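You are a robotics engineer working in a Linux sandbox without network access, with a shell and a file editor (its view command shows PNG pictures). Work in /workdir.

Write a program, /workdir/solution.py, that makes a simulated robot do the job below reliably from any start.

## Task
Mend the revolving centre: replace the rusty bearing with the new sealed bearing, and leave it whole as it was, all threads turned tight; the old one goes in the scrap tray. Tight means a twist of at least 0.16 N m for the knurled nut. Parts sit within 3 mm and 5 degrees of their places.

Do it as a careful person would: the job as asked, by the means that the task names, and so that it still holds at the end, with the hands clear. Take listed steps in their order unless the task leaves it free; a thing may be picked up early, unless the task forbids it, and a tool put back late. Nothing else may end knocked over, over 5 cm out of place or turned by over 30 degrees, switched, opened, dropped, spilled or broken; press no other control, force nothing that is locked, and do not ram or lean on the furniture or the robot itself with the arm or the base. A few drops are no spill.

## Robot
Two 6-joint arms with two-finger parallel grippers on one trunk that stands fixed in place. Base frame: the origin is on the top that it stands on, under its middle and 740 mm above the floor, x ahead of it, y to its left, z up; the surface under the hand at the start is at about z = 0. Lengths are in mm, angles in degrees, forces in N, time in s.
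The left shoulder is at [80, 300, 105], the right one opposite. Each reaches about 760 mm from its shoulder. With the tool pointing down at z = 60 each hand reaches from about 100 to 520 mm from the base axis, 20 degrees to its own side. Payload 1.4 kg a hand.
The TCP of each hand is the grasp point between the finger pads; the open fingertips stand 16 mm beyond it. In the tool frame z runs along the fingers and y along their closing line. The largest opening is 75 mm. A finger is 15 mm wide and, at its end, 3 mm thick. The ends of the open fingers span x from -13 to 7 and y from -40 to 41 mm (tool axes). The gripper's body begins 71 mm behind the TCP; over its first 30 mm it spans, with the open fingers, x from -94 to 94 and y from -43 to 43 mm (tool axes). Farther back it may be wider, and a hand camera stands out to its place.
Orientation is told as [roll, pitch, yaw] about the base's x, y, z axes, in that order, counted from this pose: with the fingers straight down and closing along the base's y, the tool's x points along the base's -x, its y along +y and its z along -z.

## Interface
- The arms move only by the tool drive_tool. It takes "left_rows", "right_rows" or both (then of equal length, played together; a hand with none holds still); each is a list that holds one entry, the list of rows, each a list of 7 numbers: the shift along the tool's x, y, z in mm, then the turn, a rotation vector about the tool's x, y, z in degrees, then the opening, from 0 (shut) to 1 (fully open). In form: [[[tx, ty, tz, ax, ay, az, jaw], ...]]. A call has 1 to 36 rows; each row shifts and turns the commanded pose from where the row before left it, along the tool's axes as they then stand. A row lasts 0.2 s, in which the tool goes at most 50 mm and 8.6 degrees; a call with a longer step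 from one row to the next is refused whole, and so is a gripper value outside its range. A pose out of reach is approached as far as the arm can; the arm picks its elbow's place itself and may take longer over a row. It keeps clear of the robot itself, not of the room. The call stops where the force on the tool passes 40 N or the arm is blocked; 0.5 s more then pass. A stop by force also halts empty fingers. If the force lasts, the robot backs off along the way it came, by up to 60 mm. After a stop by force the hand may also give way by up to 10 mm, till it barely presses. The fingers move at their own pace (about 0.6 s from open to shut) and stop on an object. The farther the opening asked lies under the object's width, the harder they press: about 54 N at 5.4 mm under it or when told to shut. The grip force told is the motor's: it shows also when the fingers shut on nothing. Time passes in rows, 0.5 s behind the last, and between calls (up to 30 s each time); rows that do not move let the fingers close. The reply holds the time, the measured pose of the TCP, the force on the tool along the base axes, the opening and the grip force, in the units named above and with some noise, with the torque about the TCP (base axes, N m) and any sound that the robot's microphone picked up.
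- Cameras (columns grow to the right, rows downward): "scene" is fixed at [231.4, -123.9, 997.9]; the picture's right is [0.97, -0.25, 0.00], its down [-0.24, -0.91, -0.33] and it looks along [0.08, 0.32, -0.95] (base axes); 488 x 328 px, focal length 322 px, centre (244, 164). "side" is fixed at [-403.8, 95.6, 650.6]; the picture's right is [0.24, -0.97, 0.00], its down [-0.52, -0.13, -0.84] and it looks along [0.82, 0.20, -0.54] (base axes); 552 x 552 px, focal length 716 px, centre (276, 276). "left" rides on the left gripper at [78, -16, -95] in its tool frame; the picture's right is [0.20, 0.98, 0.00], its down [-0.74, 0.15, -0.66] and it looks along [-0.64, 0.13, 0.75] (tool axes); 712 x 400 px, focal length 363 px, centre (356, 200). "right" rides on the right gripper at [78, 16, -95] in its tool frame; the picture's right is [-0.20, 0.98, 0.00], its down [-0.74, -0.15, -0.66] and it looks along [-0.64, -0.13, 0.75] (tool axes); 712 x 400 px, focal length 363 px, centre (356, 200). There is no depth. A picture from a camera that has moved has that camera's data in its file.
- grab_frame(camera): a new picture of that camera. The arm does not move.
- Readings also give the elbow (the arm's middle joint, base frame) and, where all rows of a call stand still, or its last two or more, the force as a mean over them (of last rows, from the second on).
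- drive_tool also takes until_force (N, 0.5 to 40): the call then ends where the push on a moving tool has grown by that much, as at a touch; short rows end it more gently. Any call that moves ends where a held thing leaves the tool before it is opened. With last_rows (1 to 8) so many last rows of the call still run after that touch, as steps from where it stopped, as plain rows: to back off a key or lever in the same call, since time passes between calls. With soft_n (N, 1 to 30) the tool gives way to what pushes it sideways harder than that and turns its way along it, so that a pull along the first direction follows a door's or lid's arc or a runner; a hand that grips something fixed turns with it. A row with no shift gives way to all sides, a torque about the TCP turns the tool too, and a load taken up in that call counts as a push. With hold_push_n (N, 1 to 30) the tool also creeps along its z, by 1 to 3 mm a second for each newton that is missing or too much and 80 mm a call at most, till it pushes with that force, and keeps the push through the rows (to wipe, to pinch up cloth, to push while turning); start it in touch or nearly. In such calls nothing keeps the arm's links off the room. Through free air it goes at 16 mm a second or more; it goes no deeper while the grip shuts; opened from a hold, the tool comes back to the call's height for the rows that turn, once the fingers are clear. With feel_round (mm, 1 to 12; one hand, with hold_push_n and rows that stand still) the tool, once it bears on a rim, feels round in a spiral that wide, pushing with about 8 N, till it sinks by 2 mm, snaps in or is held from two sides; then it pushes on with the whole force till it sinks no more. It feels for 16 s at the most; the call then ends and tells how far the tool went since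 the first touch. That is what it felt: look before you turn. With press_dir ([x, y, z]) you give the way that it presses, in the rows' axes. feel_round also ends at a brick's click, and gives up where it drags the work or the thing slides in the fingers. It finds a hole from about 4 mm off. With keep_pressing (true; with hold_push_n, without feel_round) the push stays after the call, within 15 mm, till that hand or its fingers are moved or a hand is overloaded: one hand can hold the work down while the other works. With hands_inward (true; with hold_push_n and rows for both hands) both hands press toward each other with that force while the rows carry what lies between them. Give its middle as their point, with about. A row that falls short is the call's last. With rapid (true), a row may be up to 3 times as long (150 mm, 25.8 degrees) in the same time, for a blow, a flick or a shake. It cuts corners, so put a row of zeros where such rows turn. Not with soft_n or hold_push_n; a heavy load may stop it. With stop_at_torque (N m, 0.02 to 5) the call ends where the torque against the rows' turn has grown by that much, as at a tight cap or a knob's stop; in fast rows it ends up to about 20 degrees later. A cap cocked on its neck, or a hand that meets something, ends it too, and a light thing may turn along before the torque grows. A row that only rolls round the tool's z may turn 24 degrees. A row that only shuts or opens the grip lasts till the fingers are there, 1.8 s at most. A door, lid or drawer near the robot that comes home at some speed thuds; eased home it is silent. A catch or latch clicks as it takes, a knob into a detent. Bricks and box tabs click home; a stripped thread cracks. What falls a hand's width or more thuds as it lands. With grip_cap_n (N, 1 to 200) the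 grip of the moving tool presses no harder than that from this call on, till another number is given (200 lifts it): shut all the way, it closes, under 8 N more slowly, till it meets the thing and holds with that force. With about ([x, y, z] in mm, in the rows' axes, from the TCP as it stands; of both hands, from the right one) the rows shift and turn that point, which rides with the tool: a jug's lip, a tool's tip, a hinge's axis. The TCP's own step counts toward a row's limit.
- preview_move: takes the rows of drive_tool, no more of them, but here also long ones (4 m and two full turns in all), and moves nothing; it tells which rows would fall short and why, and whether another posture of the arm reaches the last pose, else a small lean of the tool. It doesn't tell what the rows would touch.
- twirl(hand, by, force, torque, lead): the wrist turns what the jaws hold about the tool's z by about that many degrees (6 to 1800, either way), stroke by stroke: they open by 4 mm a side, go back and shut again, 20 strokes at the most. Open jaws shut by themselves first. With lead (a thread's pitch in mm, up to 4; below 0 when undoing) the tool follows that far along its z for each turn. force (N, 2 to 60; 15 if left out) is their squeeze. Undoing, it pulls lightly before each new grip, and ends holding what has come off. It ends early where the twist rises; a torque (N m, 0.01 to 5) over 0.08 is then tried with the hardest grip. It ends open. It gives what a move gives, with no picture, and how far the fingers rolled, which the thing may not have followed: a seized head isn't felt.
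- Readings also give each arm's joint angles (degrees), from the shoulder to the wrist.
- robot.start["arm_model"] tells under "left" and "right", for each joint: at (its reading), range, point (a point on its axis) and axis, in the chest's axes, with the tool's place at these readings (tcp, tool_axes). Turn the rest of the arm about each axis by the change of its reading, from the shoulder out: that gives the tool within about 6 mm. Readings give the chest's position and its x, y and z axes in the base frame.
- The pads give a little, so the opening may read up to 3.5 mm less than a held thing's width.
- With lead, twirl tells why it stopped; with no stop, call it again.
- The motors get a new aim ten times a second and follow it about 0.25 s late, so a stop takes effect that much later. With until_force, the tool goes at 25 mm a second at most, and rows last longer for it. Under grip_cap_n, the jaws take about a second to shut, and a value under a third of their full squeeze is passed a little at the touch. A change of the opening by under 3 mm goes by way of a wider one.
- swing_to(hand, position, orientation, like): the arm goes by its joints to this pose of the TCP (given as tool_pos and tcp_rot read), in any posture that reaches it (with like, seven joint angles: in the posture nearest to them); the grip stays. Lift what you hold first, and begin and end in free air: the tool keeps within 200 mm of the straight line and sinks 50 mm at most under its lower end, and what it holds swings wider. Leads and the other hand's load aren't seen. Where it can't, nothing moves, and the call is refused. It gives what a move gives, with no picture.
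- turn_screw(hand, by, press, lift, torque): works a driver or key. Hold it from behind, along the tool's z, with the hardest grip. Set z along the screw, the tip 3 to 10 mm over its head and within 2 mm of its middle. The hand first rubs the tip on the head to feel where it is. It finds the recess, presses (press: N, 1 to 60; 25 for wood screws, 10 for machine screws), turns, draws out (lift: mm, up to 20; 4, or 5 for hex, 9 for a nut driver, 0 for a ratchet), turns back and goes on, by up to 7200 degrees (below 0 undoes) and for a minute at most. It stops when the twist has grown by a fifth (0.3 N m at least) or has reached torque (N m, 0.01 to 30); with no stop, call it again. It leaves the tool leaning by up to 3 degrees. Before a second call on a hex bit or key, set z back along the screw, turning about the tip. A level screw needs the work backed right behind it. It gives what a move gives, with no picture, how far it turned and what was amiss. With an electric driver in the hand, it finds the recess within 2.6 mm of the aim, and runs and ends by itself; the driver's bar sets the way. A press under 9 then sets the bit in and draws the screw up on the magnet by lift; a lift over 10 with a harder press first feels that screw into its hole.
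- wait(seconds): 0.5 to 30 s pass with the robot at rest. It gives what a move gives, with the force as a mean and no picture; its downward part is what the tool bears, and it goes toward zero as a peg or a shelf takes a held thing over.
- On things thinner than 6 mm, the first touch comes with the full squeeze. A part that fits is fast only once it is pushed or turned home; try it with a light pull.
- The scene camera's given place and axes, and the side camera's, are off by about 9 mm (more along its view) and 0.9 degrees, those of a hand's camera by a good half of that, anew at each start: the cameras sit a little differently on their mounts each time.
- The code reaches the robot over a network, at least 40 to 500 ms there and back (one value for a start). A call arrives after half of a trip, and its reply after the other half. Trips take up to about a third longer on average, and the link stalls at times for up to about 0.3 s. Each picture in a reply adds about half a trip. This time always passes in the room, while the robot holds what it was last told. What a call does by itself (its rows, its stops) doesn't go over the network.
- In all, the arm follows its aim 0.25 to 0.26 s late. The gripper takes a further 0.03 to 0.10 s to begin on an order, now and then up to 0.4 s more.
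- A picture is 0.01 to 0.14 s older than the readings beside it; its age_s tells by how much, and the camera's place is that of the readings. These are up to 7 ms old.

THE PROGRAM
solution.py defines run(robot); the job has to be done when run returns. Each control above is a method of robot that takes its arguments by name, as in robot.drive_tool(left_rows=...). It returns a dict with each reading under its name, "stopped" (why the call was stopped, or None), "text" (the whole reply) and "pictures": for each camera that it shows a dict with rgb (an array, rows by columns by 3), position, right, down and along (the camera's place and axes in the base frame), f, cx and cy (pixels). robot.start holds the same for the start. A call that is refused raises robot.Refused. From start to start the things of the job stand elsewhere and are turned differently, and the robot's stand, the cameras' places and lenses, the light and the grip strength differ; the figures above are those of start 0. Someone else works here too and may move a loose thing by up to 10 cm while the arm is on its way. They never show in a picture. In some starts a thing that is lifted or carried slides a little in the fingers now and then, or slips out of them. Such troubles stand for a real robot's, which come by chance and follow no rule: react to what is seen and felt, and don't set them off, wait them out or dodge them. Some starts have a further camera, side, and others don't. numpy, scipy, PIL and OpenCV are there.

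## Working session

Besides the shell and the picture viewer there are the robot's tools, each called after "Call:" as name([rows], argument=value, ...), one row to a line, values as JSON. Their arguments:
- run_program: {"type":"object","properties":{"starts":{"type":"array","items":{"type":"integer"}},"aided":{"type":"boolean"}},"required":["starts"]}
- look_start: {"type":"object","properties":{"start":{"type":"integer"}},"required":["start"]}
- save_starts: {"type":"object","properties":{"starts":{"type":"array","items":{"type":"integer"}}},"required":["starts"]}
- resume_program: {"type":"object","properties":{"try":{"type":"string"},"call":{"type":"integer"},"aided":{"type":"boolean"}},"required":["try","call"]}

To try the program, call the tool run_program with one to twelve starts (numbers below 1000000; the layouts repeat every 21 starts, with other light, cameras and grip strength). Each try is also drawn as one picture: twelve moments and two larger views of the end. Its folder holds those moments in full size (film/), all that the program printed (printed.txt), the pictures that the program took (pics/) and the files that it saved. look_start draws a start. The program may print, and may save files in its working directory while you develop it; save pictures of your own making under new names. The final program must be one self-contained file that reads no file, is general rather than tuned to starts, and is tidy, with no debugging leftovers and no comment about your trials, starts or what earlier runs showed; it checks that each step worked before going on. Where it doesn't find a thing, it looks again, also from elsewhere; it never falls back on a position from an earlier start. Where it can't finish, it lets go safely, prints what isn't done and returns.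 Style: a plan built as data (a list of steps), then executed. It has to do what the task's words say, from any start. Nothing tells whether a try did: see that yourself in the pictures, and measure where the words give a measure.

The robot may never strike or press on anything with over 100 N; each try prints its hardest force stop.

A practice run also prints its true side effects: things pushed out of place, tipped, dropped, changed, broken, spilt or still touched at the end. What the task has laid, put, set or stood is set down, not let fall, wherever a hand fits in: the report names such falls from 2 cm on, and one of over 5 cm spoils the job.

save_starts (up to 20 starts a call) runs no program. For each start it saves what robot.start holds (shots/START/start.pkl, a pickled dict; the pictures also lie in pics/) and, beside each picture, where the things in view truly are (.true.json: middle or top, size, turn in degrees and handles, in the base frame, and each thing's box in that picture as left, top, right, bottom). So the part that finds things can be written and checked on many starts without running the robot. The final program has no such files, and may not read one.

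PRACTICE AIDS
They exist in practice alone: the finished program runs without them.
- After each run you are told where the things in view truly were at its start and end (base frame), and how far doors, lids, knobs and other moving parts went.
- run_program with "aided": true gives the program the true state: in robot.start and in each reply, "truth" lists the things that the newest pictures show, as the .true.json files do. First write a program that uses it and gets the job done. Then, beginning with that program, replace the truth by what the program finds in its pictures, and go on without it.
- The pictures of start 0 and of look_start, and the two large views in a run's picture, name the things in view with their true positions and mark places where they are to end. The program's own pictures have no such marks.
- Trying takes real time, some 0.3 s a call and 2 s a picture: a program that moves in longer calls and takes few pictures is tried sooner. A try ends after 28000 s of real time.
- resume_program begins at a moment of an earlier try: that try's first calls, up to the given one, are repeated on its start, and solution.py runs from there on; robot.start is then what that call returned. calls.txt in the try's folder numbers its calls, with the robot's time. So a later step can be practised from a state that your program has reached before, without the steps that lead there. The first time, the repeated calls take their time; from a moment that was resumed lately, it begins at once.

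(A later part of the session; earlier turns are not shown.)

```bash
cd /workdir && sed -n 420,540p src/f_job.py; cat dev/hooks.py; cat dev/odd.py; cat dev/layout.py | head -30; cat dev/sub.py; cat dev/fake.py; cat dev/d10.py; cat dev/sum.sh dev/l.sh
```

```text
                    self.places[thing] = shifted(where, self.scene_shift)
                for part in (FOOT, SPINDLE, RUSTY, CONE, NUT):
                    self.places[part] = shifted(centre, SEATS.get(part, 0) * UP)
                return
        raise Setback("the centre isn't found")

    def note_things(self, scenes):
        """Note the likeliest place of each thing that the pictures show."""
        sightings = {LEAFLET: [scene.leaflet() for scene in scenes], TRAY: [scene.tray() for scene in scenes],
                     SEALED: [candidate for scene in scenes for candidate in scene.candidates(SEALED, SEALED)]}
        for thing, candidates in sightings.items():
            merit, where = max(candidates, key=lambda candidate: candidate[0], default=(0, None))
            if merit > 0.22:
                self.places[thing] = where

    def find_centre(self, lead):
        """The centre's pose near the lead, or None: first its round head, then how its foot is turned, then both."""
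        self.use(self.nearest_arm(lead))
        view = self.look_at(lead)
        if (where := self.arm.sight(view, HEAD, lead, 20)) is None:
            return None
        seen = inv(view.pose) @ where
        view.blockers.append((HEAD, seen))
        fit = view.find(FOOT, lambda guess: seen @ standing(*guess * (4, 4, 4, 180)),
                        np.outer(range(-90, 90, 6), (0, 0, 0, 1 / 180)), 15)
        if fit.score < 0.4:
            return None
        where = where @ standing(0, 0, 0, 180 * fit.guess[3])
        return self.arm.sight(self.look_at(where, 20), WHOLE, where, 5)

    def lay_aside(self, part):
        self.take(part)
        self.park()

    def scrap(self, part):
        """Set the part down in the tray, unless it lies there."""
        if not self.held and not self.mounted(part):
            self.locate(part)
            if self.in_tray(self.places[part]) and not (part in self.fallen and self.stance(part)):
                return
        self.take(part)
        self.set_down(shifted(self.locate_tray(), TRAY.FLOOR * UP), TRAY)
        self.locate_tray()
        if not self.in_tray(self.places[part]):
            raise Setback("the part lies beside the tray")

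    def mount(self, part):
        """Put the part on the spindle: on its seat, or the nut on the start of its thread."""
        rest = THREAD_START if part is NUT else SEATS[part]
        if self.mounted(part):
            self.locate(part)
            if self.mounted(part) and self.places[part][2, 3] < rest + 1.5:
                return
        self.take(part)
        yaw = self.arm.azimuth(self.places[FOOT]) + 90 * (part is NUT)
        self.travel(self.places[FOOT], yaw)
        self.held_offset()
        if self.askew:
            raise Setback("the part sits askew in the fingers")
        for _ in range(4):
            self.arm.settle(over(self.places[FOOT], SPINDLE.height + 6, yaw, self.grasp), 1.0)
            if norm(self.held_offset()[:2]) < 1:
                break
        self.lower(over(self.places[FOOT], SPINDLE.height + 6, yaw, self.grasp), SPINDLE.height + 6 - rest)
        if self.held_offset()[2] > rest + 1.5:
            self.arm.ease(over(self.places[FOOT], TRAVEL, yaw, self.grasp), pace=2.5)
            raise Setback("the part catches on the spindle")
        if part is NUT:
            self.swing(rest - 5, -1)
        self.let_go(shifted(self.places[FOOT], rest * UP))
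        if self.places[part][2, 3] > rest + 1.5:
            raise Setback("the part stands proud")

    def inspect(self):
        view = self.look_at(self.places[FOOT], 20)
        self.see(NUT, view, 2)
        if abs(self.places[NUT][2, 3] - SEATS[NUT]) > 1.5:
            raise Setback("the nut isn't on its seat")

    def give_up(self):
        if self.held:
            self.park()
        self.withdraw()


PLAN = [
    ("find the revolving centre", Job.survey),
    ("unscrew the nut and lay it aside", Job.lay_aside, NUT),
    ("lift the cone head off and lay it aside", Job.lay_aside, CONE),
    ("put the rusty bearing in the scrap tray", Job.scrap, RUSTY),
    ("fit the sealed bearing", Job.mount, SEALED),
    ("put the cone head back", Job.mount, CONE),
    ("put the nut on its thread", Job.mount, NUT),
    ("turn the nut tight", Job.tighten),
    ("check the mended centre", Job.inspect),
    ("check that the rusty bearing is still in the tray", Job.scrap, RUSTY),
    ("take the hand away", Job.withdraw),
]


def attempt(job, name, action, *arguments):
    """Do a step, anew after each setback. Tells whether it worked."""
    for _ in range(TRIES):
        try:
            job.recover()
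            action(job, *arguments)
            print(f"Done: {name}.")
            return True
        except (Setback, job.robot.Refused) as setback:
            print(f"Setback in '{name}': {setback}.")
    return False


def run(robot):
    job = Job(robot)
    for index, step in enumerate(PLAN):
        if not attempt(job, *step):
            attempt(job, "let go safely", Job.give_up)
            print("Not done: " + "; ".join(name for name, *_ in PLAN[index:]) + ".")
            return

# ---- dev hooks
import pickle as _pk,os as _os,sys as _sys,time as _time
np.set_printoptions(precision=1,suppress=True,linewidth=200)
_LOG=[];_N=[0];_R=[None]
def _name(shape):
    if isinstance(shape,Stack): return '+'.join(_name(s) for s,_ in shape.layers)
    return next((k for k,v in globals().items() if v is shape),type(shape).__name__)
def _stack(skip=('follow','move','call','attempt','run','_find','_sight','<module>')):
    f=_sys._getframe(2);n=[]
    while f and f.f_code.co_name!='attempt':
        if f.f_code.co_name not in skip and f.f_code.co_name[0]!='_': n.append(f.f_code.co_name)
        f=f.f_back
    return n
_vi=View.__init__
def _init(s,p):
    _vi(s,p);_N[0]+=1;s.n=_N[0];s.pic=p;s.call=_R[0].n if _R[0] else 0
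    _os.makedirs('v',exist_ok=True);cv2.imwrite(f'v/{s.n}.png',np.ascontiguousarray(s.pic['rgb'][...,::-1]))
View.__init__=_init
_vf=View.find
def _find(s,shape,place,*a,**k):
    f=_vf(s,shape,place,*a,**k);by=_stack()
    pack=lambda x:('F',x.half*2) if isinstance(x,Fingers) else ('S',[(pack(a),z) for a,z in x.layers]) if isinstance(x,Stack) else ('N',_name(x))
    if 'candidates' in by: return f
    _LOG.append(dict(n=s.n,by=by,pic={k:v for k,v in s.pic.items() if k!='rgb'},cam=s.pose,name=_name(shape),shape=pack(shape),pose=f.pose,score=f.score,guess=f.guess,info=f.information,blockers=[(pack(a),T) for a,T in s.blockers],**getattr(s,'extra',{})))
    x=''
    if by[0]=='view': H=s.extra['mount']@f.pose;x=f'held {H[:3,3]} {turn_vector(H[:3,:3]@FINGERS_DOWN)}'
    if by[0]=='see': x=f'z {(s.pose@f.pose)[2,3]:.1f}'
    print(f'    fit#{len(_LOG)-1} v{s.n} {by[0]} {_name(shape)} {f.score:.2f} g',f.guess,x)
    return f
View.find=_find
_av=Arm.view
def _view(s,*a,**k):
    v=_av(s,*a,**k);v.extra=dict(read=s.read_pose,joints=s.joints,mount=s.mount,side=s.side,width=s.width);return v
Arm.view=_view
_as=Arm.sight
def _sight(s,*a,**k):
    T=_as(s,*a,**k);print('    sight',_show(T),'grasp at',(s.tool@GRASP)[:3,3],'lean',s.lean.expect(s.joints)[0]);return T
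Arm.sight=_sight
def _show(r):
    if isinstance(r,np.ndarray) and r.shape==(4,4): return f'{r[:3,3]}@{heading(r[:3,0]):.0f}'+(f'/{tilt(r):.0f}' if r[2,2]<.99 else '')
    if isinstance(r,(list,tuple)): return '('+' '.join(_show(x) for x in r[:3])+')'
    return f'{r:.2f}' if isinstance(r,float) else str(r)
def _trace(cls,name):
    g=getattr(cls,name)
    def _f(s,*a,**k):
        r=g(s,*a,**k);print('   ',name,f'v{s.view.n}' if cls is Overview else '',_name(a[0]) if a and name=='candidates' else '',_show(r));return r
    setattr(cls,name,_f)
for _c,_n in((Overview,'candidates'),(Overview,'tray'),(Overview,'leaflet'),(Overview,'bare'),(Room,'best_stance'),(Room,'free_spot'),(Job,'held_offset')):
    if hasattr(_c,_n): _trace(_c,_n)
class _Robot:
    def __init__(s,r): s.r=r;s.start=r.start;s.Refused=r.Refused;s.n=0;_R[0]=s;s.last={}
    def __getattr__(s,name):
        def call(**k):
            s.n+=1;r=getattr(s.r,name)(**k)
            if name in('grab_frame','preview_move'):
                for t in r.get('truth') or []:
                    if 'centre' in t and s.last.get(t['name'])!=(key:=(t['centre'],t['tilt'],t['yaw'])): s.last[t['name']]=key;print('      TRUE',t['name'],*key)
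                return r
            h=k.get('hand','right' if 'right_rows' in k else 'left');rows=k.pop(h+'_rows',[[]])[0];k.pop('hand',0)
            extra={a:str(b)[:110] for a,b in r.items() if not a.startswith('stopped in') and a not in('text','t','truth','pictures','chest position','chest axes') and not a.startswith(('left_','right_')) and 'joints allow' not in a and b}
            print(f'  c{s.n} t{r["t"]:.0f} {h[0]} {"<".join(_stack()[:2])} {len(rows)}',np.array(r[h+'_tool_pos']),np.array(r[h+'_tcp_rot']),'F',np.array(r[h+'_ft_force']),'Tz',r[h+'_wrist_torque'][2],'w',r[h+'_grip_width'],r[h+'_grasp_force'],extra or '')
            return r
        return call
_run=run
def run(robot):
    t=_time.process_time()
    try: _run(_Robot(robot))
    except Exception: print(__import__('traceback').format_exc())
    finally:
        _pk.dump(_LOG,open('fits.pkl','wb'));print('cpu',round(_time.process_time()-t),'views',_N[0]);print('\n'*2500)

# ---- dev: lay parts down oddly with the gripper, forget them, and go on with the job
def _tip(job,part,want):
    def cost(tool):
        across,along=(inv(tool)@job.places[part])[1:3,2].clip(-1,1)
        return 1.7*abs(np.degrees(np.arccos(-along))-(want-39))+0.3*np.degrees(np.arcsin(across))**2
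    if job.held is not part:
        job.stance=lambda p: job.room.best_stance(job.arm,job.stand_in(p),p,cost)
        try: job.pick_up(part)
        finally: del job.stance
    orig=job.room.best_stance
    job.room.best_stance=lambda arm,where,but,c: orig(arm,where,but,lambda tool:1.7*abs(tilt(tool@job.grasp)-want))
    try: job.park()
    except Setback:
        if job.held: raise
    finally: del job.room.best_stance
def _put(job,part,thing,x,y,z=0):
    job.take(part)
    if thing is TRAY: job.locate_tray()
    base=job.worker.root if thing is None else job.places[thing]
    spots=[base@standing(x,y*s,z) for s in(1,-1)]+[base@standing(-x,y*s,z) for s in(1,-1)]
    spot=min(spots,key=lambda w:apart(w,job.places[FOOT] if thing is None else job.worker.root))
    job.set_down(spot)
def _forget(job,*parts):
    job.rise()
    for p in parts: job.places.pop(p,None);job.fallen.add(p)
ODD=[[s,(_forget,s[1])] for s in [(_tip,CONE,80),(_tip,CONE,80),(_put,SEALED,FOOT,0,65),(_put,SEALED,TRAY,25,0,4),(_tip,CONE,78),(_tip,SEALED,90),(_put,SEALED,TRAY,42,0,4),(_tip,CONE,90),
 (_put,NUT,FOOT,20,55),(_tip,CONE,80),(_put,CONE,FOOT,65,50),(_put,CONE,FOOT,0,72)]]
_run0=run
def run(robot):
    k=_layout(robot)%len(ODD)
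    print('scenario',k)
    PLAN[4:4]=[(f'dev {s[0].__name__}',*s) for s in ODD[k]]
    del PLAN[-4:-2]
    _run0(robot)

LAYOUT={(397.3, 293.5, 114.6, 388.3, -219.5, 122.1): 0, (397.4, 294.6, 115.1, 387.3, -219.2, 121.8): 1, (397.7, 295.1, 120.3, 397.9, -294.3, 115.6): 2, (397.5, 293.9, 115.1, 387.7, -219.3, 122.8): 3, (397.5, 294.5, 129.1, 398.4, -293.8, 124.6): 4, (305.8, 294.5, 122.9, 397.7, -294.4, 122.2): 5, (397.5, 294.2, 128.9, 398.1, -294.3, 123.0): 6, (398.0, 294.2, 114.4, 387.3, -219.8, 122.3): 7, (398.0, 294.5, 124.5, 397.7, -295.0, 118.6): 8, (305.6, 295.2, 130.7, 397.7, -295.3, 122.0): 9, (398.6, 293.8, 128.5, 397.5, -294.3, 122.8): 10, (398.4, 294.2, 124.8, 397.6, -294.9, 118.5): 11, (388.0, 220.2, 144.1, 398.6, -294.8, 121.9): 12, (398.1, 294.1, 117.4, 388.7, -220.2, 125.1): 13, (388.0, 220.3, 129.0, 398.2, -294.7, 122.5): 14, (396.9, 294.3, 107.9, 299.3, -242.8, 125.6): 15, (397.4, 294.4, 115.8, 398.2, -294.9, 123.1): 16, (397.9, 294.4, 129.0, 397.2, -294.5, 122.7): 17, (397.9, 294.7, 124.7, 397.7, -294.4, 118.2): 18, (397.1, 294.6, 124.6, 397.3, -293.9, 118.6): 19, (397.9, 295.3, 115.4, 397.9, -294.6, 122.3): 20}
def _layout(robot): return LAYOUT[min(LAYOUT,key=lambda p:norm(np.subtract(p,[*robot.start["left_tool_pos"],*robot.start["right_tool_pos"]])))]
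def sub(f,a,b):
    f=f if f.startswith('/') else __import__('glob').glob(f'/workdir/src/{f}*.py')[0]
    s=open(f).read();assert s.count(a)==1,(f,a,s.count(a));open(f,'w').write(s.replace(a,b))
from ov import *
def job_of(s):
    class R:
        start=start(s%21);Refused=KeyError
        def preview_move(**k): return {'text':''}
    return Job(R)
def job_at(run,i):
    f=fits(run)[i];j=job_of(int(run.split('start')[1]));a=j.arm=j.arms[f['side']=='right'];a.mount=f['mount'];S=f['side']
    a.reply={S+'_tool_pos':f['read'][:3,3],S+'_tcp_rot':Rotation.from_matrix(f['read'][:3,:3]@FINGERS_DOWN).as_euler('xyz',degrees=True),S+'_joint angles':f['joints']}
    return j,view(run,f),f
def show(T,p=None): return None if T is None else (carry(T,(p.height/2 if p else 0)*UP).round(1),round(tilt(T)))
from fake import *
for run,i,p,at,d in [('024_start0',64,NUT,(205,10),8),('024_start1',64,NUT,(300,323),8),('024_start1',67,NUT,(293,325),15),('024_start2',67,CONE,(65,590),15),('024_start2',68,CONE,None,15),('024_start4',68,CONE,(349,186),15),('024_start7',95,NUT,(311,233),15),('025_start25',103,CONE,(344,140),15),('025_start25',100,CONE,(344,134),8),('025_start25',85,CONE,(347,207),15),('025_start27',64,SEALED,(282,495),8)]:
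    j,v,f=job_at(run,i);t=time.time()
    T=j.arm.sight(v,p,standing(*(at or (f['cam']@f['pose'])[:2,3])),d,fallen=True)
    print(run,i,show(T,p),T is not None and v.refine(p,lambda g:inv(v.pose)@T@pose(g*.05),np.zeros(3),(1.5,)).score,round(time.time()-t,1))
for i in(56,58):
    j,v,f=job_at('024_start6',i);v.blockers=v.blockers[:1];j.places[FOOT]=standing(265,301,0,-89);j.places[RUSTY]=j.seat(RUSTY);j.fallen.add(RUSTY)
    j.see(RUSTY,v,2);T=j.places[RUSTY];print(show(T,RUSTY),v.refine(RUSTY,lambda g:inv(v.pose)@T@pose(g*.05),np.zeros(3),(1.5,)).score)
for run,i,p,c,on in(('024_start7',94,NUT,(363,201,0,44),(SEALED,CONE)),('024_start4',67,CONE,(264,254,0,-89),()),('024_start4',67,SEALED,(264,254,0,-89),()),('024_start4',67,NUT,(264,254,0,-89),())):
    j,v,f=job_at(run,i);v.blockers=v.blockers[:1];j.places[FOOT]=standing(*c);j.fallen.add(p)
    for q in on+(p,): j.places[q]=j.seat(q)
    j.see_centre(v,p);print('absent',show(j.sight_on_spindle(p,v,True)))
for s in range(21*(len(sys.argv)>1)):
    j=job_of(s);t=truth(s);P=j.places;w=lambda n:standing(*t[n]['centre'][:2],0,t[n]['yaw'])
    P[FOOT]=P[SPINDLE]=w('cone head');P[SEALED]=w('sealed bearing')
    if 'scrap tray' in t: P[TRAY]=w('scrap tray')
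    if 'leaflet' in t: P[LEAFLET]=w('leaflet')
    out=[];t0=time.time()
    for thing in(SEALED,TRAY):
        if thing not in P: continue
        for j.arm in j.arms:
            st=j.stance(SEALED) if thing is SEALED else j.room.best_stance(j.arm,shifted(P[TRAY],4*UP),TRAY,lambda T:1.7*tilt(T@GRASP))
            if st:
                g=over(P[thing],0,st[0],pitched(st[1]));out+=[j.arm.side,round(wrapped(st[0]-j.arm.azimuth(P[thing]))),st[1],'gap',round(j.room.clearance(j.arm,[g],thing)),'tilt',round(tilt(j.arm.attained(g)[0]@GRASP)),'|'];break
    print(s,*out,round(time.time()-t0,1))
#!/bin/bash
# sum.sh NNN [width lines]: setbacks of the runs
for d in /workdir/runs/$1_*; do echo "== $(basename $d) done $(grep -c '^Done' $d/printed.txt) $(grep '^cpu' $d/printed.txt)"; grep -nE "^(Setback|Not|Trace|Looking)" $d/printed.txt | grep -v "^[0-9]*:Looking further: the part isn't where" | sed -E "s/Setback in '(.{0,16})[^']*'/ \1/; s/stopped in row [0-9]+ .(left|right) hand.: //" | cut -c1-${2:-80} | uniq -c -f1 | sed 's/^ *//' | head -${3:-7}; done
#!/bin/bash
# l.sh RUN from to : compact log lines
sed -n "$2,$3p" /workdir/runs/$1/printed.txt | sed -E 's/ +/ /g; s/\[ /[/g; s/ Tz [-0-9.]+//; s/ t[0-9]+//; s/hand out of reach, approached as far as the arm can//; s/ lean .*//' | cut -c1-${4:-190}
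```

```bash
cd /workdir && cat src/c_vision.py src/c_wmap.py; nproc
```

```text
# ------------------------------------------------------------------ vision

class Fit:
    """A shape fitted to a picture: its pose in the camera's frame and how well it fits."""

    def __init__(self, guess, placed, information, matched, seen):
        self.guess, self.pose, self.information = guess, placed, information
        self.score = matched / (seen + 10)


class View:
    """One picture, with the means to fit shapes to it.

    A fit varies a guess whose entries are standard normal beforehand; the
    function `place` turns the guess into the shape's pose in the camera's frame.
    """
    DIRECTIONS = 16
    RAY_STEPS = np.r_[0.8, 1.5:40:1.5, 40:150:3]

    def __init__(self, picture):
        self.rgb = np.asarray(picture["rgb"], np.float32)
        self.size = np.array(self.rgb.shape[1::-1])
        self.focal, self.centre = picture["f"], np.array([picture["cx"], picture["cy"]]) - 0.5
        axes = np.column_stack([picture["right"], picture["down"], picture["along"]])
        self.pose = pose(picture["position"], Rotation.from_matrix(axes).as_matrix())
        level = np.median(self.rgb[: len(self.rgb) // 2, :, 1]) + 4
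        image = cv2.GaussianBlur(110 * np.sqrt((self.rgb + 4) / level), (0, 0), 0.7)
        self.slopes = [cv2.Scharr(image, -1, *order, scale=1 / 32) for order in ((1, 0), (0, 1))]
        self.blockers = []
        self.responses = {}

    def pixels(self, points):
        """The pixels of points given in the camera's frame."""
        return self.focal * points[..., :2] / np.maximum(points[..., 2:], 1) + self.centre

    def project(self, points):
        return self.pixels(carry(inv(self.pose), points))

    def on_level(self, pixels, z):
        """Where the rays through the pixels meet the height z."""
        flat = (np.asarray(pixels, float) - self.centre) / self.focal
        rays = flat @ self.pose[:3, :2].T + self.pose[:3, 2]
        return self.pose[:3, 3] + rays * (z - self.pose[2, 3]) / np.minimum(rays[..., 2:], -1e-3)

    def within(self, pixels, border=2):
        return ((pixels >= border) & (pixels <= self.size - 1 - border)).all(axis=-1)

    def visible(self, shape, placed, blockers=()):
        """The shape's edges that neither it nor a blocker hides, thinned out where they crowd."""
        eye = inv(placed)[:3, 3]
        edges = shape.edges(eye)
        rays = eye - edges[:, :3]
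        rays /= norm(rays, axis=1, keepdims=True)
        path = edges[:, None, :3] + rays[:, None] * self.RAY_STEPS[:, None]
        hidden = shape.holds(path, -0.05)
        for blocker, where in blockers:
            hidden |= blocker.holds(carry(inv(where) @ placed, path), 1.0)
        shown = ~hidden.any(axis=1)
        crowding = (rays[shown] @ rays[shown].T > np.cos(1.5 / norm(eye))).sum(axis=1)
        return edges[shown][np.arange(len(crowding)) % crowding == 0]

    def blocked(self):
        """Which pixels show a blocker."""
        columns, rows = np.meshgrid(*(np.arange(2, size, 5) for size in self.size))
        rays = np.dstack([(np.dstack([columns, rows]) - self.centre) / self.focal, np.ones(rows.shape)])
        points = rays[:, :, None] * np.arange(40, 170, 3)[:, None]
        mask = np.zeros(rows.shape, np.uint8)
        for blocker, where in self.blockers:
            mask |= blocker.holds(carry(inv(where), points), 3.0).any(axis=-1)
        return cv2.resize(mask, self.rgb.shape[1::-1]) > 0

    def drawn(self, edges, placed):
        """The pixels of the edges and their inward normals."""
        pixels = self.pixels(carry(placed, edges[:, :3]))
        along = self.pixels(carry(placed, edges[:, :3] + 0.1 * edges[:, 3:6])) - pixels
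        return pixels, along[:, ::-1] * (1, -1) / (norm(along, axis=1, keepdims=True) + 1e-9)

    @staticmethod
    def strength(across, along, tones):
        """How much the colour slopes across and along an edge speak for it."""
        plain = norm(across, axis=-1) - norm(along, axis=-1)
        toned = (across * tones).sum(axis=-1) - np.abs((along * tones).sum(axis=-1))
        return np.maximum(np.where(tones.any(axis=-1), toned, plain), 0)

    def nearest_edges(self, pixels, normals, tones, reach):
        """The offset of the picture's edge along each normal, and its strength."""
        steps = np.arange(-reach - 0.5, reach + 0.6, 0.5)
        where = (pixels[:, None] + normals[:, None] * steps[:, None]).astype(np.float32)
        dx, dy = (cv2.remap(slope, where, None, cv2.INTER_CUBIC) for slope in self.slopes)
        nx, ny, tones = normals[:, :1, None], normals[:, 1:, None], TONES[tones.astype(int), None]
        across = dx * nx + dy * ny
        profile = self.strength(across, 0 * across, tones)
        before, here, after = profile[:, :-2], profile[:, 1:-1], profile[:, 2:]
        strength = self.strength(across, dx * ny - dy * nx, tones)[:, 1:-1]
        strength = strength * ((here >= before) & (here > after))
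        offsets = steps[1:-1] + 0.25 * (before - after) / np.minimum(before - 2 * here + after, -1e-6)
        merit = strength / (strength + 4) * np.exp(-(steps[1:-1] / reach) ** 2)
        best = np.arange(len(pixels)), merit.argmax(axis=1)
        return np.clip(offsets[best], -reach, reach), strength[best]

    def response(self, tone, direction):
        """A padded map of how well each pixel suits an edge of that tone and direction."""
        if (tone, direction) not in self.responses:
            angle = 2 * np.pi * direction / self.DIRECTIONS
            cos, sin, (dx, dy) = float(np.cos(angle)), float(np.sin(angle)), self.slopes
            strength = self.strength(dx * cos + dy * sin, dx * sin - dy * cos, np.float32(TONES[tone]))
            response = cv2.GaussianBlur(strength / (strength + 3), (0, 0), 1.0)
            self.responses[tone, direction] = response
        return self.responses[tone, direction]

    def slide(self, edges, placed, reach):
        """The best shift of the drawn edges within reach pixels, and its merit."""
        pixels, normals = self.drawn(edges, placed)
        directions = np.round(heading(normals.T) / 360 * self.DIRECTIONS).astype(int) % self.DIRECTIONS
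        total = np.zeros((2 * reach + 1, 2 * reach + 1), np.float32)
        corners = np.round(pixels).astype(int) - reach
        lows, highs = np.maximum(corners, 0), np.minimum(corners + len(total), self.size)
        for (x, y), (x0, y0), (x1, y1), tone, direction in zip(
                corners.tolist(), lows.tolist(), highs.tolist(), edges[:, 6], directions):
            if x1 > x0 and y1 > y0:
                total[y0 - y:y1 - y, x0 - x:x1 - x] += self.response(int(tone), direction)[y0:y1, x0:x1]
        _, merit, _, best = cv2.minMaxLoc(total)
        return np.array(best) - reach, merit / max(len(edges), 1)

    def motion(self, points, place, guess):
        """How the points' pixels change with each entry of the guess."""
        here = self.pixels(carry(place(guess), points))
        return np.stack([(self.pixels(carry(place(guess + step), points)) - here) / 1e-3
                         for step in 1e-3 * np.eye(len(guess))], axis=-1)

    def refine(self, shape, place, guess, reaches=(5, 4, 3, 2, 2, 1.5, 1.5)):
        """Pull the shape's edges onto the picture's."""
        unit = np.eye(len(guess))
        for reach in reaches:
            edges = self.visible(shape, place(guess), self.blockers)
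            edges = edges[self.within(self.drawn(edges, place(guess))[0])]
            if len(edges) < 12:
                return Fit(guess, place(guess), 0 * unit, 0, 0)
            pixels, normals = self.drawn(edges, place(guess))
            offsets, strength = self.nearest_edges(pixels, normals, edges[:, 6], reach)
            slope = np.einsum("ni,nik->nk", normals, self.motion(edges[:, :3], place, guess))
            trust, step = strength ** 2 / (strength ** 2 + 9), np.zeros(len(guess))
            for scale in (reach, reach / 2, reach / 3, reach / 4):
                weights = 2 * trust / (1 + ((offsets - slope @ step) / scale) ** 2)
                information = slope.T @ (weights[:, None] * slope)
                step = np.linalg.solve(information + unit, slope.T @ (weights * offsets) - guess)
            guess = guess + step
        matched = (np.abs(offsets - slope @ step) < 0.8) & (strength > 1.2)
        return Fit(guess, place(guess), information, matched.sum(), len(edges))

    def find(self, shape, place, guesses, reach, kept=4):
        """Slide the shape over the picture from each guess, and refine the most promising."""
        trials = []
        for guess in guesses:
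            edges = self.visible(shape, place(guess))
            shift, merit = self.slide(edges, place(guess), reach)
            trials.append((merit, guess, edges[::3, :3], shift))
        fits = [self.refine(shape, place, guesses[0])]
        for _, guess, points, shift in sorted(trials, key=lambda trial: -trial[0])[:kept]:
            goal = self.pixels(carry(place(guess), points)) + shift
            for _ in range(3):
                slope = self.motion(points, place, guess).reshape(-1, len(guess)) / 4
                miss = (goal - self.pixels(carry(place(guess), points))).ravel() / 4
                guess = guess + np.linalg.solve(slope.T @ slope + np.eye(len(guess)), slope.T @ miss - guess)
            fits.append(self.refine(shape, place, guess))
        return max(fits, key=lambda fit: fit.score - 0.003 * fit.guess @ fit.guess)


def scattered(count, spread):
    """Guesses to search from: the expected one, then others with that spread."""
    guesses = np.random.default_rng(0).normal(size=(count, len(spread))) * spread
    guesses[0] = 0
    return guesses


def tumbles(where):
    """Rotations about a pose's x and y that give it each tilt and heading in which a part may come to lie."""
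    rotations = []
    for slant, yaw in product((0, 25, 52, 90, 126, 180), range(0, 360, 15)):
        step = where[:3, :3].T @ turn(yaw * UP) @ turn((0, slant, 0))
        rotations.append(tilt(step) * toward(heading(step[:, 2]) + 90)[:2])
    return np.unique(np.round(rotations), axis=0)


class Overview:
    """A picture sorted by colour and laid out over the table, to tell roughly where things are."""
    CELL = 3.0
    GRID = np.stack(np.meshgrid(np.arange(-60, 800, CELL), np.arange(-780, 780, CELL), indexing="ij"), axis=-1)
    # Each thing's colour, the height at which it shows, its inner and outer radius, and where table follows.
    LOOKS = {FOOT: ("dark", 35, 0, 36, 68), NUT: ("black", 12, 0, 11, 20), CONE: ("thing", 26, 0, 23, 38),
             SEALED: ("steel", 16, 12, 20, 27), RUSTY: ("rust", 12, 10, 19, 29)}

    def __init__(self, view):
        self.view = view
        red, green, blue = np.moveaxis(np.log(cv2.GaussianBlur(view.rgb, (0, 0), 0.6) + 8), -1, 0)
        teal, bluish, light = green - red, blue - green, (red + green + blue) / 3
        bare = (teal > 0.6 * np.percentile(teal, 90)) & (np.abs(bluish) < 0.35)
        if not bare.any():
            bare = ~bare
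        teal_share = teal / max(np.median(teal[bare]), 0.1)
        bluish, light = bluish - np.median(bluish[bare]), light - np.median(light[bare])
        orange, seal = ramp(teal, -0.3, -0.5), ramp(bluish, 0.1, 0.25) * ramp(light, -0.5, -0.2)
        table = ramp(teal_share, 0.35, 0.65) * (1 - seal) * ramp(light, -1.1, -0.7)
        other = (1 - table) * (1 - orange)
        self.colours = {"table": table, "orange": orange, "rust": ramp(teal, -0.05, -0.25),
                        "dark": np.maximum(other * ramp(light, 0.5, 0.2), ramp(light, -0.15, -0.4)),
                        "black": ramp(light, -0.35, -0.7),
                        "steel": other * ramp(light, -0.6, -0.25), "bright": other * ramp(light, -0.1, 0.25),
                        "thing": 1 - table}
        blocked = view.blocked()
        for colour in self.colours.values():
            colour[blocked] = 0

    def at(self, colour, points):
        """How much of that colour shows at the points; one half outside the picture."""
        pixels = self.view.project(points).astype(np.float32)
        return cv2.remap(self.colours[colour], pixels, None, cv2.INTER_LINEAR, borderValue=0.5)

    def layer(self, colour, z):
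        points = np.dstack([self.GRID, np.full(self.GRID.shape[:2], z)])
        return self.at(colour, points), self.view.within(self.view.project(points), 0)

    def ring_mean(self, layer, inner, outer):
        span = np.arange(-int(outer / self.CELL), int(outer / self.CELL) + 1) * self.CELL
        radius = np.hypot(span[:, None], span)
        ring = np.float32((radius >= inner) & (radius <= outer))
        return cv2.filter2D(layer, -1, ring / ring.sum())

    def spots(self, thing, count):
        """The places whose colours suit the thing best, each with its merit."""
        colour, z, inner, outer, clear = self.LOOKS[thing]
        (own, shown), (table, _) = self.layer(colour, z), self.layer("table", z)
        merit = shown * self.ring_mean(own, inner, outer) * self.ring_mean(table, clear, clear + 10)
        for _ in range(count):
            best = np.unravel_index(merit.argmax(), merit.shape)
            if merit[best] > 0.2:
                yield float(merit[best]), self.GRID[best]
            merit[norm(self.GRID - self.GRID[best], axis=-1) < 1.3 * clear] = 0

    def on_table(self, fit):
        """The fitted pose, moved along the line of sight onto the table."""
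        where = self.view.pose @ fit.pose
        return pose(self.view.on_level(self.view.project(where[:3, 3]), 0), where[:3, :3])

    def candidates(self, thing, shape, yaws=(0,), count=10):
        """The poses at which the thing may stand, each with its merit, the best first."""
        found, guesses = [], np.outer(yaws, (0, 0, 0, 1 / 180))
        for merit, spot in self.spots(thing, count):
            def place(guess):
                return inv(self.view.pose) @ standing(*(*spot, 0, 0) + guess * (30, 30, 8, 180))

            reach = 0.7 * self.LOOKS[thing][4] * self.view.focal / max(place(guesses[0])[2, 3], 150)
            fit = self.view.find(shape, place, guesses, int(reach), kept=2)
            found.append((fit.score * merit ** 0.5, self.on_table(fit)))
        return sorted(found, key=lambda candidate: -candidate[0])

    def bare(self, where):
        """Whether nothing but table shows round the place."""
        things, shown = self.layer("thing", 8)
        return (things * shown)[norm(self.GRID - where[:2, 3], axis=-1) < 48].mean() < 0.04

    def tray(self):
        """The likeliest pose of the tray, with its merit."""
        (orange, _), (table, _) = self.layer("orange", 15), self.layer("table", 15)
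        span = np.arange(-36, 37) * self.CELL
        cells = np.stack(np.meshgrid(span, span, indexing="ij"), axis=-1)
        trials = []
        for yaw in range(0, 180, 6):
            inside = ramp((np.abs(cells @ turn((0, 0, yaw))[:2, :2]) - TRAY.HALF).max(axis=-1), 14, -6)
            _, merit, _, (column, row) = cv2.minMaxLoc(cv2.filter2D(orange - table, -1, inside / inside.sum()))
            trials.append((merit, *self.GRID[row, column], 0, yaw))
        merit, *best = max(trials)
        return merit, standing(*best)

    def leaflet(self):
        """The likeliest pose of the leaflet, whose sheet faces the robot, with its merit."""
        cells = self.GRID[::7, ::7].reshape(-1, 2)
        rim = LEAFLET.SIDES[::2, :3]
        middle = rim.mean(axis=0)
        trials = []
        for yaw in range(-180, 1, 6):
            inner, outer = (np.c_[cells, np.zeros(len(cells))][:, None]
                            + carry(standing(0, 0, 0, yaw), middle + scale * (rim - middle)) for scale in (0.9, 1.12))
            merit = (self.at("bright", inner) * (1 + self.at("table", outer) - self.at("bright", outer))
                     - self.at("table", inner)).mean(axis=1)
            trials.append((merit.max(), *cells[merit.argmax()], yaw))
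        _, x, y, yaw = max(trials)
        fit = self.view.find(
            LEAFLET, lambda guess: inv(self.view.pose) @ standing(*(x, y, 0, yaw) + guess * (20, 20, 15, 4)),
            scattered(30, (0, 0, 1, 1)), 12)
        return fit.score, self.on_table(fit)


2
```

```bash
cd /workdir && dev/sum.sh 027 110 9; ls runs/027_start42; cat dev/ov.py | head -40; cat dev/e11.py; cat dev/model.py | cut -c1-200
```

```text
== 027_start42 done 8 cpu 809 views 254
1 617: put the cone hea: the part doesn't come to sit squarely in the fingers.
1 735: put the cone hea: the held thing left the tool; the commanded pose is now the measured one.
2 858: put the cone hea: the part isn't where it was.
2 1250: put the cone hea: the part doesn't come to sit squarely in the fingers.
1 1518:Not done: put the cone head back; put the nut on its thread; check that the rusty bearing is still in the
== 027_start43 done 8 cpu 274 views 96
1 298: dev _tip: the held thing left the tool; the commanded pose is now the measured one.
1 424: put the cone hea: the held thing left the tool; the commanded pose is now the measured one.
4 574: put the cone hea: something lies under the part.
1 640: put the cone hea: the held thing left the tool; the commanded pose is now the measured one.
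1 646:Not done: put the cone head back; put the nut on its thread; check that the rusty bearing is still in the 
== 027_start44 done 7 cpu 164 views 58
1 298: dev _put: the held thing left the tool; the commanded pose is now the measured one.
6 364: fit the sealed b: the arm falls short.
1 407:Not done: fit the sealed bearing; put the cone head back; put the nut on its thread; check that the rusty 
== 027_start45 done 5 cpu 181 views 57
6 353: dev _put: there is no room for the hand.
1 409:Not done: dev _put; dev _forget; fit the sealed bearing; put the cone head back; put the nut on its thread
== 027_start46 done 8 cpu 478 views 160
2 523: put the cone hea: the part isn't where it was.
1 609: put the cone hea: the fingers missed the part.
3 729: put the cone hea: the part isn't where it was.
1 985:Not done: put the cone head back; put the nut on its thread; check that the rusty bearing is still in the 
== 027_start47 done 11 cpu 157 views 73
== 027_start48 done 11 cpu 558 views 119
1 400: fit the sealed b: the part isn't where it was.
1 564: put the cone hea: the part isn't where it was.
== 027_start49 done 11 cpu 322 views 113
1 476: put the cone hea: the part isn't where it was.
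1 503: put the cone hea: the held thing left the tool; the commanded pose is now the measured one.
== 027_start50 done 5 cpu 159 views 44
6 295: dev _put: there is no room for the hand.
1 330:Not done: dev _put; dev _forget; fit the sealed bearing; put the cone head back; put the nut on its thread
== 027_start51 done 8 cpu 1526 views 98
1 256: put the rusty be: the held thing left the tool; the commanded pose is now the measured one.
1 586: put the cone hea: the held thing left the tool; the commanded pose is now the measured one.
5 612: put the cone hea: there is no room for the hand.
1 655:Not done: put the cone head back; put the nut on its thread; check that the rusty bearing is still in the 
== 027_start52 done 11 cpu 135 views 77
1 334: fit the sealed b: the held thing left the tool; the commanded pose is now the measured one.
== 027_start53 done 7 cpu 411 views 56
1 401: put the cone hea: the arm falls short.
2 406:Looking further: the arm falls short.
1 410: put the cone hea: the arm falls short.
1 412:Looking further: the arm falls short.
1 414: put the cone hea: the arm falls short.
1 416:Looking further: the arm falls short.
1 418: put the cone hea: the arm falls short.
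1 420:Looking further: the arm falls short.
1 422: put the cone hea: the arm falls short.
calls.txt
film
film.png
fits.pkl
pics
printed.txt
solution.py
v
# ov.py run fit# ... : overlays of logged fits;  vN = whole picture
from lib import *
def unpack(p): return Fingers(p[1]) if p[0]=='F' else Stack(*[(unpack(a),z) for a,z in p[1]]) if p[0]=='S' else globals()[p[1]]
def fits(run): return pickle.load(open(f'/workdir/runs/{run}/fits.pkl','rb'))
def image(run,n):
    f=f'/workdir/runs/{run}/v/{n}.png'
    return cv2.imread(f)
def view(run,f):
    v=View({**f['pic'],'rgb':image(run,f['n'])[...,::-1]});v.pose=f['cam'];v.blockers=[(unpack(a),T) for a,T in f['blockers']];return v
if __name__=='__main__':
    ims=[]
    for a in sys.argv[1:]:
        if 'start' in a: run=a;L=fits(run)
        elif a[0]=='v': im=image(run,a[1:]);ims.append(zoom(im,0,0,*im.shape[1::-1],min(520/im.shape[1],460/im.shape[0]),.8,0))
        else: f=L[int(a)];ims.append(overlay(view(run,f),[(unpack(f['shape']),f['pose'])],label=f"{run} #{a} {f['name']} {f['score']:.2f}"))
    mont(ims,min(3,len(ims)),'/workdir/v/m.png')

def run(robot):
    robot.start['arm_model']=MODEL
    robot.start['pictures']=robot.grab_frame(camera='right')['pictures']
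    a=Arm(robot,'right');T=a.read_pose;out=turn(a.azimuth(T)*UP)[:,0]
    for name,d in dict(up=UP,out=out,outup=out+UP,inn=-out,down=-UP,side=np.cross(UP,out),side2=-np.cross(UP,out)).items():
        for step in(5,12,30):
            print(name,step,robot.preview_move(**a.rows([shifted(T,d*step*k) for k in(1,2,3)]))['text'][:230])
    try: a.follow([shifted(T,out*20),shifted(T,out*20+15*UP)])
    except Setback: print(a.reply['text'][:300])
    a.move(over(T,TRAVEL,a.yaw))
MODEL={'left': {'at': [0.56, 25.35, 0.0, 73.59, 81.55, 89.33, 0.8], 'range': [[-148.0, 173.0], [-88.0, 118.0], [0.0, 0.0], [2.0, 175.0], [-88.0, 88.0], [2.0, 178.0], [-118.0, 118.0]], 'point': [[60.0,
```

```bash
cd /workdir && for d in runs/01[6-9]_* runs/02*_*; do grep -n "held thing left the tool" $d/printed.txt | grep "^[0-9]*:  c" | while IFS=: read n rest; do echo "== $(basename $d) $(echo $rest | sed -E 's/ +/ /g; s/\[ /[/g' | cut -c1-70)"; sed -n "$n,$((n+25))p" $d/printed.txt | grep TRUE | head -2 | cut -c1-100; done; done 2>/dev/null
```

```text
== 016_start14 c197 t513 l rise<take 11 [336.4 9.4 101.7] [-0.8 -4.5 -46.3] F [0.2 -0
      TRUE sealed bearing [329.0, -6.0, 8.0] 0 -134.0
== 016_start9 c163 t458 l ease<take 33 [214.9 301.4 103.2] [0.9 1.5 0.8] F [0.8 -0.7
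      TRUE rusty bearing [215.0, 300.0, 66.0] 0 -94.0
      TRUE rusty bearing [300.0, 360.0, 8.0] 0 -34.0
== 016_start9 c176 t493 l travel<look_at 17 [188.7 458.6 152.8] [1.4 1.1 51.1] F [1.
      TRUE rusty bearing [300.0, 360.0, 8.0] 0 -34.0
== 017_start11 c162 t481 l travel<look_at 17 [147.1 412.7 156.1] [1.4 -3. 50.6] F [-0
      TRUE rusty bearing [192.0, 361.0, 8.0] 0 -50.0
== 017_start11 c213 t605 l rise<take 12 [170.7 191.1 152.3] [1.7 -1.1 -118.6] F [-0.5
      TRUE sealed bearing [93.0, 256.0, 8.0] 0 38.0
== 017_start15 c160 t448 l ease<take 33 [288.3 115.5 115. ] [-2.7 -4.4 -39.2] F [1.3 
      TRUE rusty bearing [351.0, 313.0, 138.0] 0 -95.0
== 018_start11 c3 t606 l 12 [170.2 191.1 154.6] [1.9 -1.2 -118.6] F [0.4 0.5 -0.3] Tz
      TRUE sealed bearing [196.0, 194.0, 8.0] 180 56.0
      TRUE rusty bearing [154.0, 482.0, 12.0] 0 80.0
== 019_start11 c3 t604 l 12 [171.6 190.1 93.3] [1.7 -1. -118.5] F [-0.2 0.1 0.5] Tz 0
      TRUE sealed bearing [174.0, 195.0, 8.0] 0 48.0
== 024_start6 c160 t443 l ease<pick_up 33 [266.2 301.4 149.5] [1.2 -0.6 0.4] F [0.7 
      TRUE rusty bearing [267.0, 300.0, 76.0] 15 -84.0
== 025_start23 c198 t583 l rise<pick_up 11 [179.1 138.1 148.4] [-0.6 4.1 -53.6] F [0.
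      TRUE cone head [257.0, 19.0, 20.0] 0 -130.0
== 025_start23 c227 t683 l rise<pick_up 11 [259.1 24.4 104.3] [0.2 -38.1 -54.4] F [0.
      TRUE cone head [247.0, 33.0, 20.0] 0 -130.0
== 025_start23 c723 t1768 l rise<pick_up 10 [357.6 150.2 141.2] [-0.1 -1. -6.6] F [1.
      TRUE cone head [360.0, 150.0, 20.0] 180 -170.0
== 025_start23 c786 t1924 l travel<look_at 14 [368.3 146. 148.4] [-3.1 -37.5 -85.1] F
      TRUE cone head [367.0, 53.0, 20.0] 0 -62.0
== 025_start29 c281 t694 l rise<pick_up 12 [364.9 366.6 103.8] [0.8 -0.1 12. ] F [1.4
      TRUE sealed bearing [362.0, 375.0, 8.0] 0 -51.0
      TRUE sealed bearing [267.0, 254.0, 143.0] 1 -70.0
== 027_start42 c565 t1305 l rise<pick_up 10 [227.3 238.2 114.6] [-4.5 -21.4 72.8] F [
      TRUE cone head [221.0, 227.0, 20.0] 180 -72.0
== 027_start43 c207 t516 l rise<pick_up 12 [219.9 134.3 120.9] [6.6 13.1 -60.5] F [-0
      TRUE cone head [247.0, 121.0, 20.0] 0 -162.0
== 027_start43 c323 t738 l rise<pick_up 10 [147.3 156.6 145.1] [15.3 7.3 -77.8] F [-0
      TRUE cone head [170.0, 119.0, 20.0] 180 -93.0
      TRUE cone head [189.0, 210.0, 151.0] 141 -116.0
== 027_start43 c510 t1112 l set_down<park 8 [228.1 173.8 63.7] [5. 33.2 -62.6] F [-0.
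== 027_start44 c197 t498 l rise<pick_up 1 [342.8 160.3 153.7] [-0.1 -1.3 -15.9] F [0.
      TRUE sealed bearing [319.0, 199.0, 8.0] 0 5.0
      TRUE sealed bearing [318.0, 200.0, 143.0] 0 5.0
== 027_start49 c385 t915 l rise<pick_up 10 [190.4 255.8 146.8] [21.7 11.5 -70.8] F [-
      TRUE cone head [198.0, 248.0, 20.0] 180 -159.0
      TRUE cone head [189.0, 218.0, 145.0] 148 -123.0
== 027_start51 c164 t445 l ease<pick_up 33 [216.1 301.8 102.3] [1.2 1.1 0.5] F [1. -0
      TRUE rusty bearing [215.0, 300.0, 66.0] 0 -92.0
      TRUE rusty bearing [170.0, 533.0, 141.0] 0 -28.0
== 027_start51 c433 t1062 l set_down<park 7 [210.8 147.8 83. ] [0.7 24.1 -45.1] F [-0
      TRUE cone head [119.0, 254.0, 20.0] 0 -162.0
== 027_start52 c224 t585 l rise<pick_up 12 [334.6 233.9 142. ] [1.6 0.8 -3.4] F [0.1 
      TRUE sealed bearing [339.0, 254.0, 8.0] 0 92.0
      TRUE sealed bearing [267.0, 298.0, 143.0] 1 83.0
```

```bash
cd /workdir && ls runs | tr '\n' ' '; head -c 2500 runs/026*/printed.txt; dev/l.sh 027_start44 345 375 200
```

```text
003_start0 004_start0 004_start1 005_start0 006_start0 007_start0 008_start0 009_start0 010_start0 011_start0 012_start0 012_start1 012_start12 012_start3 013_start3 014_start3 015_start12 016_start12 016_start13 016_start14 016_start3 016_start8 016_start9 017_start10 017_start11 017_start15 017_start16 017_start17 017_start18 017_start2 017_start4 017_start5 017_start6 017_start7 017_start8 018_start11 019_start11 020_start11 021_start11 022_start19 022_start20 022_start21 022_start22 022_start23 022_start24 022_start25 022_start26 022_start27 022_start28 022_start29 022_start30 023_start33 023_start34 023_start45 024_start0 024_start1 024_start2 024_start3 024_start4 024_start5 024_start6 024_start7 025_start21 025_start22 025_start23 025_start24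 025_start25 025_start26 025_start27 025_start28 025_start29 025_start30 025_start31 025_start32 026_start24 027_start42 027_start43 027_start44 027_start45 027_start46 027_start47 027_start48 027_start49 027_start50 027_start51 027_start52 027_start53       TRUE sealed bearing [123.0, -179.0, 8.0] 0 45.0
      TRUE cone head [363.0, 148.0, 20.0] 0 -56.0
      TRUE knurled nut [168.0, -51.0, 8.0] 0 -43.0
      TRUE scrap tray [261.0, 283.0, 15.0] 0 -59.0
      TRUE leaflet [515.0, -34.0, 133.0] 0 -100.0
up 5 every row is in reach
up 12 right hand would fall short: row 3 (row 3: joint 4 at its end (1 is at the shoulder); short by 4.0 mm and 0.0 degrees; no clear posture reaches the last pose from here; it does with the tool turned by [13.0, 4.0, -7.0] degrees abo
up 30 right hand would fall short: row 2, 3 (row 2: joint 4 at its end (1 is at the shoulder); short by 29.0 mm and 0.0 degrees; no clear posture reaches the last pose from here; it does with the tool turned by [28.0, -10.0, -1.0] degre
out 5 every row is in reach
out 12 every row is in reach
out 30 right hand would fall short: row 3 (row 3: joint 4 at its end (1 is at the shoulder); short by 24.0 mm and 0.0 degrees; no clear posture reaches the last pose from here; it does with the tool turned by [13.0, 4.0, -7.0] degrees ab
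outup 5 every row is in reach
outup 12 right hand would fall short: row 3 (row 3: joint 4 at its end (1 is at the shoulder); short by 18.0 mm and 0.0 degrees; no clear posture reaches the last pose from here; it does with the tool turned by [13.0, 4.0, -7.0] degrees ab
outup 30 right hand would fall short: row 1, 2, 3 (row 1: joint 4 at its end (1 is at the shoulder); short by 11.0 mm and 0.0 degrees; no clear posture reaches the last pose from here; it does with the tool turned by [28.0, -10.0, -1.0] de
inn 5 right hand would fall short: row 1, 2, 3 (row 1: the arm would meet the robot's body; short by 5.0 mm and 0.0 degrees; no clear posture reaches the last pose from here)
inn 12 right hand would fall short: row 1, 2, 3 (row 1: the arm would meet the robot's body; short by 12.0 mm and 0.0 degrees; no clear posture reaches the last pose from here)
inn 30 right hand would fall short: row 1, 2, 3 (row 1: the arm would meet the robot's body; short by 30.0 mm and 0.0 degrees; no clear posture reaches the last pose from here)
down 5 every row is in reach
down 12 every row is in reach
down 30 every row is in reach
side 5 every row is in reach
side 12 every row is in reach
side 30 right hand would fall short: row 3 (row 3: the arm would meet the robot's body; short by 24.0 mm and 0.0 degrees; no clear posture reaches the last pose from here; it does with the tool turned by [13.0, 4.0, -7.0] degrees about th
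side2 5 every row is i fit#68 v48 sight FOOT+SPINDLE 0.81 g [0.1 0.4 -0.3 0.4 -0.8 -0.1] 
 sight [265. 250.4 0. ]@-89 grasp at [247.7 260.1 141.4]
 fit#69 v48 sight_on_spindle SEALED 0.21 g [0.4 -0. -0.5 -1.2 -1.3] 
Looking further: the part isn't where it was.
 c236 l travel<withdraw 22 [97. 485.1 159.9] [1.3 2.6 81.8] F [0.4 -3. -2.4] w 74.4 0.1 
 candidates v49 SEALED ((0.45 [382.7 292.4 0. ]@35) (0.34 [200.3 246.8 0. ]@-50) (0.23 [282.4 279. 0. ]@-4))
 best_stance (19.22 26)
 c240 l travel<look_at 21 [174.3 259.2 160.4] [-0.8 -3.1 -18.3] F [-0.2 0.5 -1.6] w 74.4 0.0 
 fit#70 v50 sight SEALED 0.94 g [0.1 -0.3 1.7 0.2 -0.1 -0. 0. ] 
 sight [202.6 245.2 0.1]@-0 grasp at [175.6 258.5 145.1]
 best_stance (8.99 26)
 c243 l travel<pick_up 11 [202.3 242.6 159.1] [-0.6 -21.3 9.5] F [1.4 1.3 1.9] w 74.4 0.1 
 c244 l settle<close_on 21 [202.5 242.8 77. ] [-0.1 -22.6 10.7] F [-0.8 1.3 -1.1] w 74.4 0.1 
 fit#71 v51 sight SEALED 0.83 g [-0.1 -0. 0.4 0.1 0.2 0. -0. ] 
 sight [203. 246.6 0. ]@-0 grasp at [210. 244. 64.2]
 c246 l settle<close_on 18 [199.2 245.3 34.3] [0.6 -24.8 9. ] F [-0.9 1.7 -1. ] w 74.4 0.0 
 fit#72 v52 sight SEALED 0.66 g [-0. 0. 0.1 0.2 0.1 0. -0. ] 
 sight [203.9 247. 0.2]@-0 grasp at [207.3 246.6 22. ]
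 c248 l settle<close_on 17 [202.8 244.8 19. ] [0. -25.7 9. ] F [-0.3 -0.8 2.8] w 74.4 0.1 {'left ': "row 3 (row 3: the arm would meet the robot's body; short by 6.0 mm and 1.0 degrees)"}
Setback in 'fit the sealed bearing': the arm falls short.
 c249 l recover 1 [206.2 243.6 14.6] [1.4 -24.1 7.7] F [-4.7 1.4 5.4] w 74.3 0.1 
 best_stance (9.75 26)
 c251 l rise<look_at 11 [207.9 243.6 141.9] [0.9 -24.7 7.6] F [-1.2 0.3 -2.1] w 74.4 0.1 
 c252 l travel<look_at 9 [172.4 259.3 150.1] [1. -5.4 -19.4] F [1. -0.3 2.8] w 74.4 0.1 
 fit#73 v53 sight SEALED 0.93 g [0.1 -0.2 0.8 -0.1 -0.1 -0. 0. ] 
 sight [202.8 245.6 0.1]@-0 grasp at [174.6 258.9 135.5]
 best_stance (9.15 26)
 c255 l travel<pick_up 11 [192.5 243.9 148.1] [0.3 -23.6 7.1] F [0.4 0.3 1.5] w 74.4 0.1 
 c256 l settle<close_on 21 [195.7 248. 62.8] [1.5 -24.4 8.5] F [-0.3 -0.6 -2. ] w 74.4 0.1 
 fit#74 v54 sight SEALED 0.74 g [-0.1 0. 0.3 0.2 0.3 0. -0. ] 
 sight [204.2 247.6 0.2]@-0 grasp at [203.7 249.6 50.6]
```

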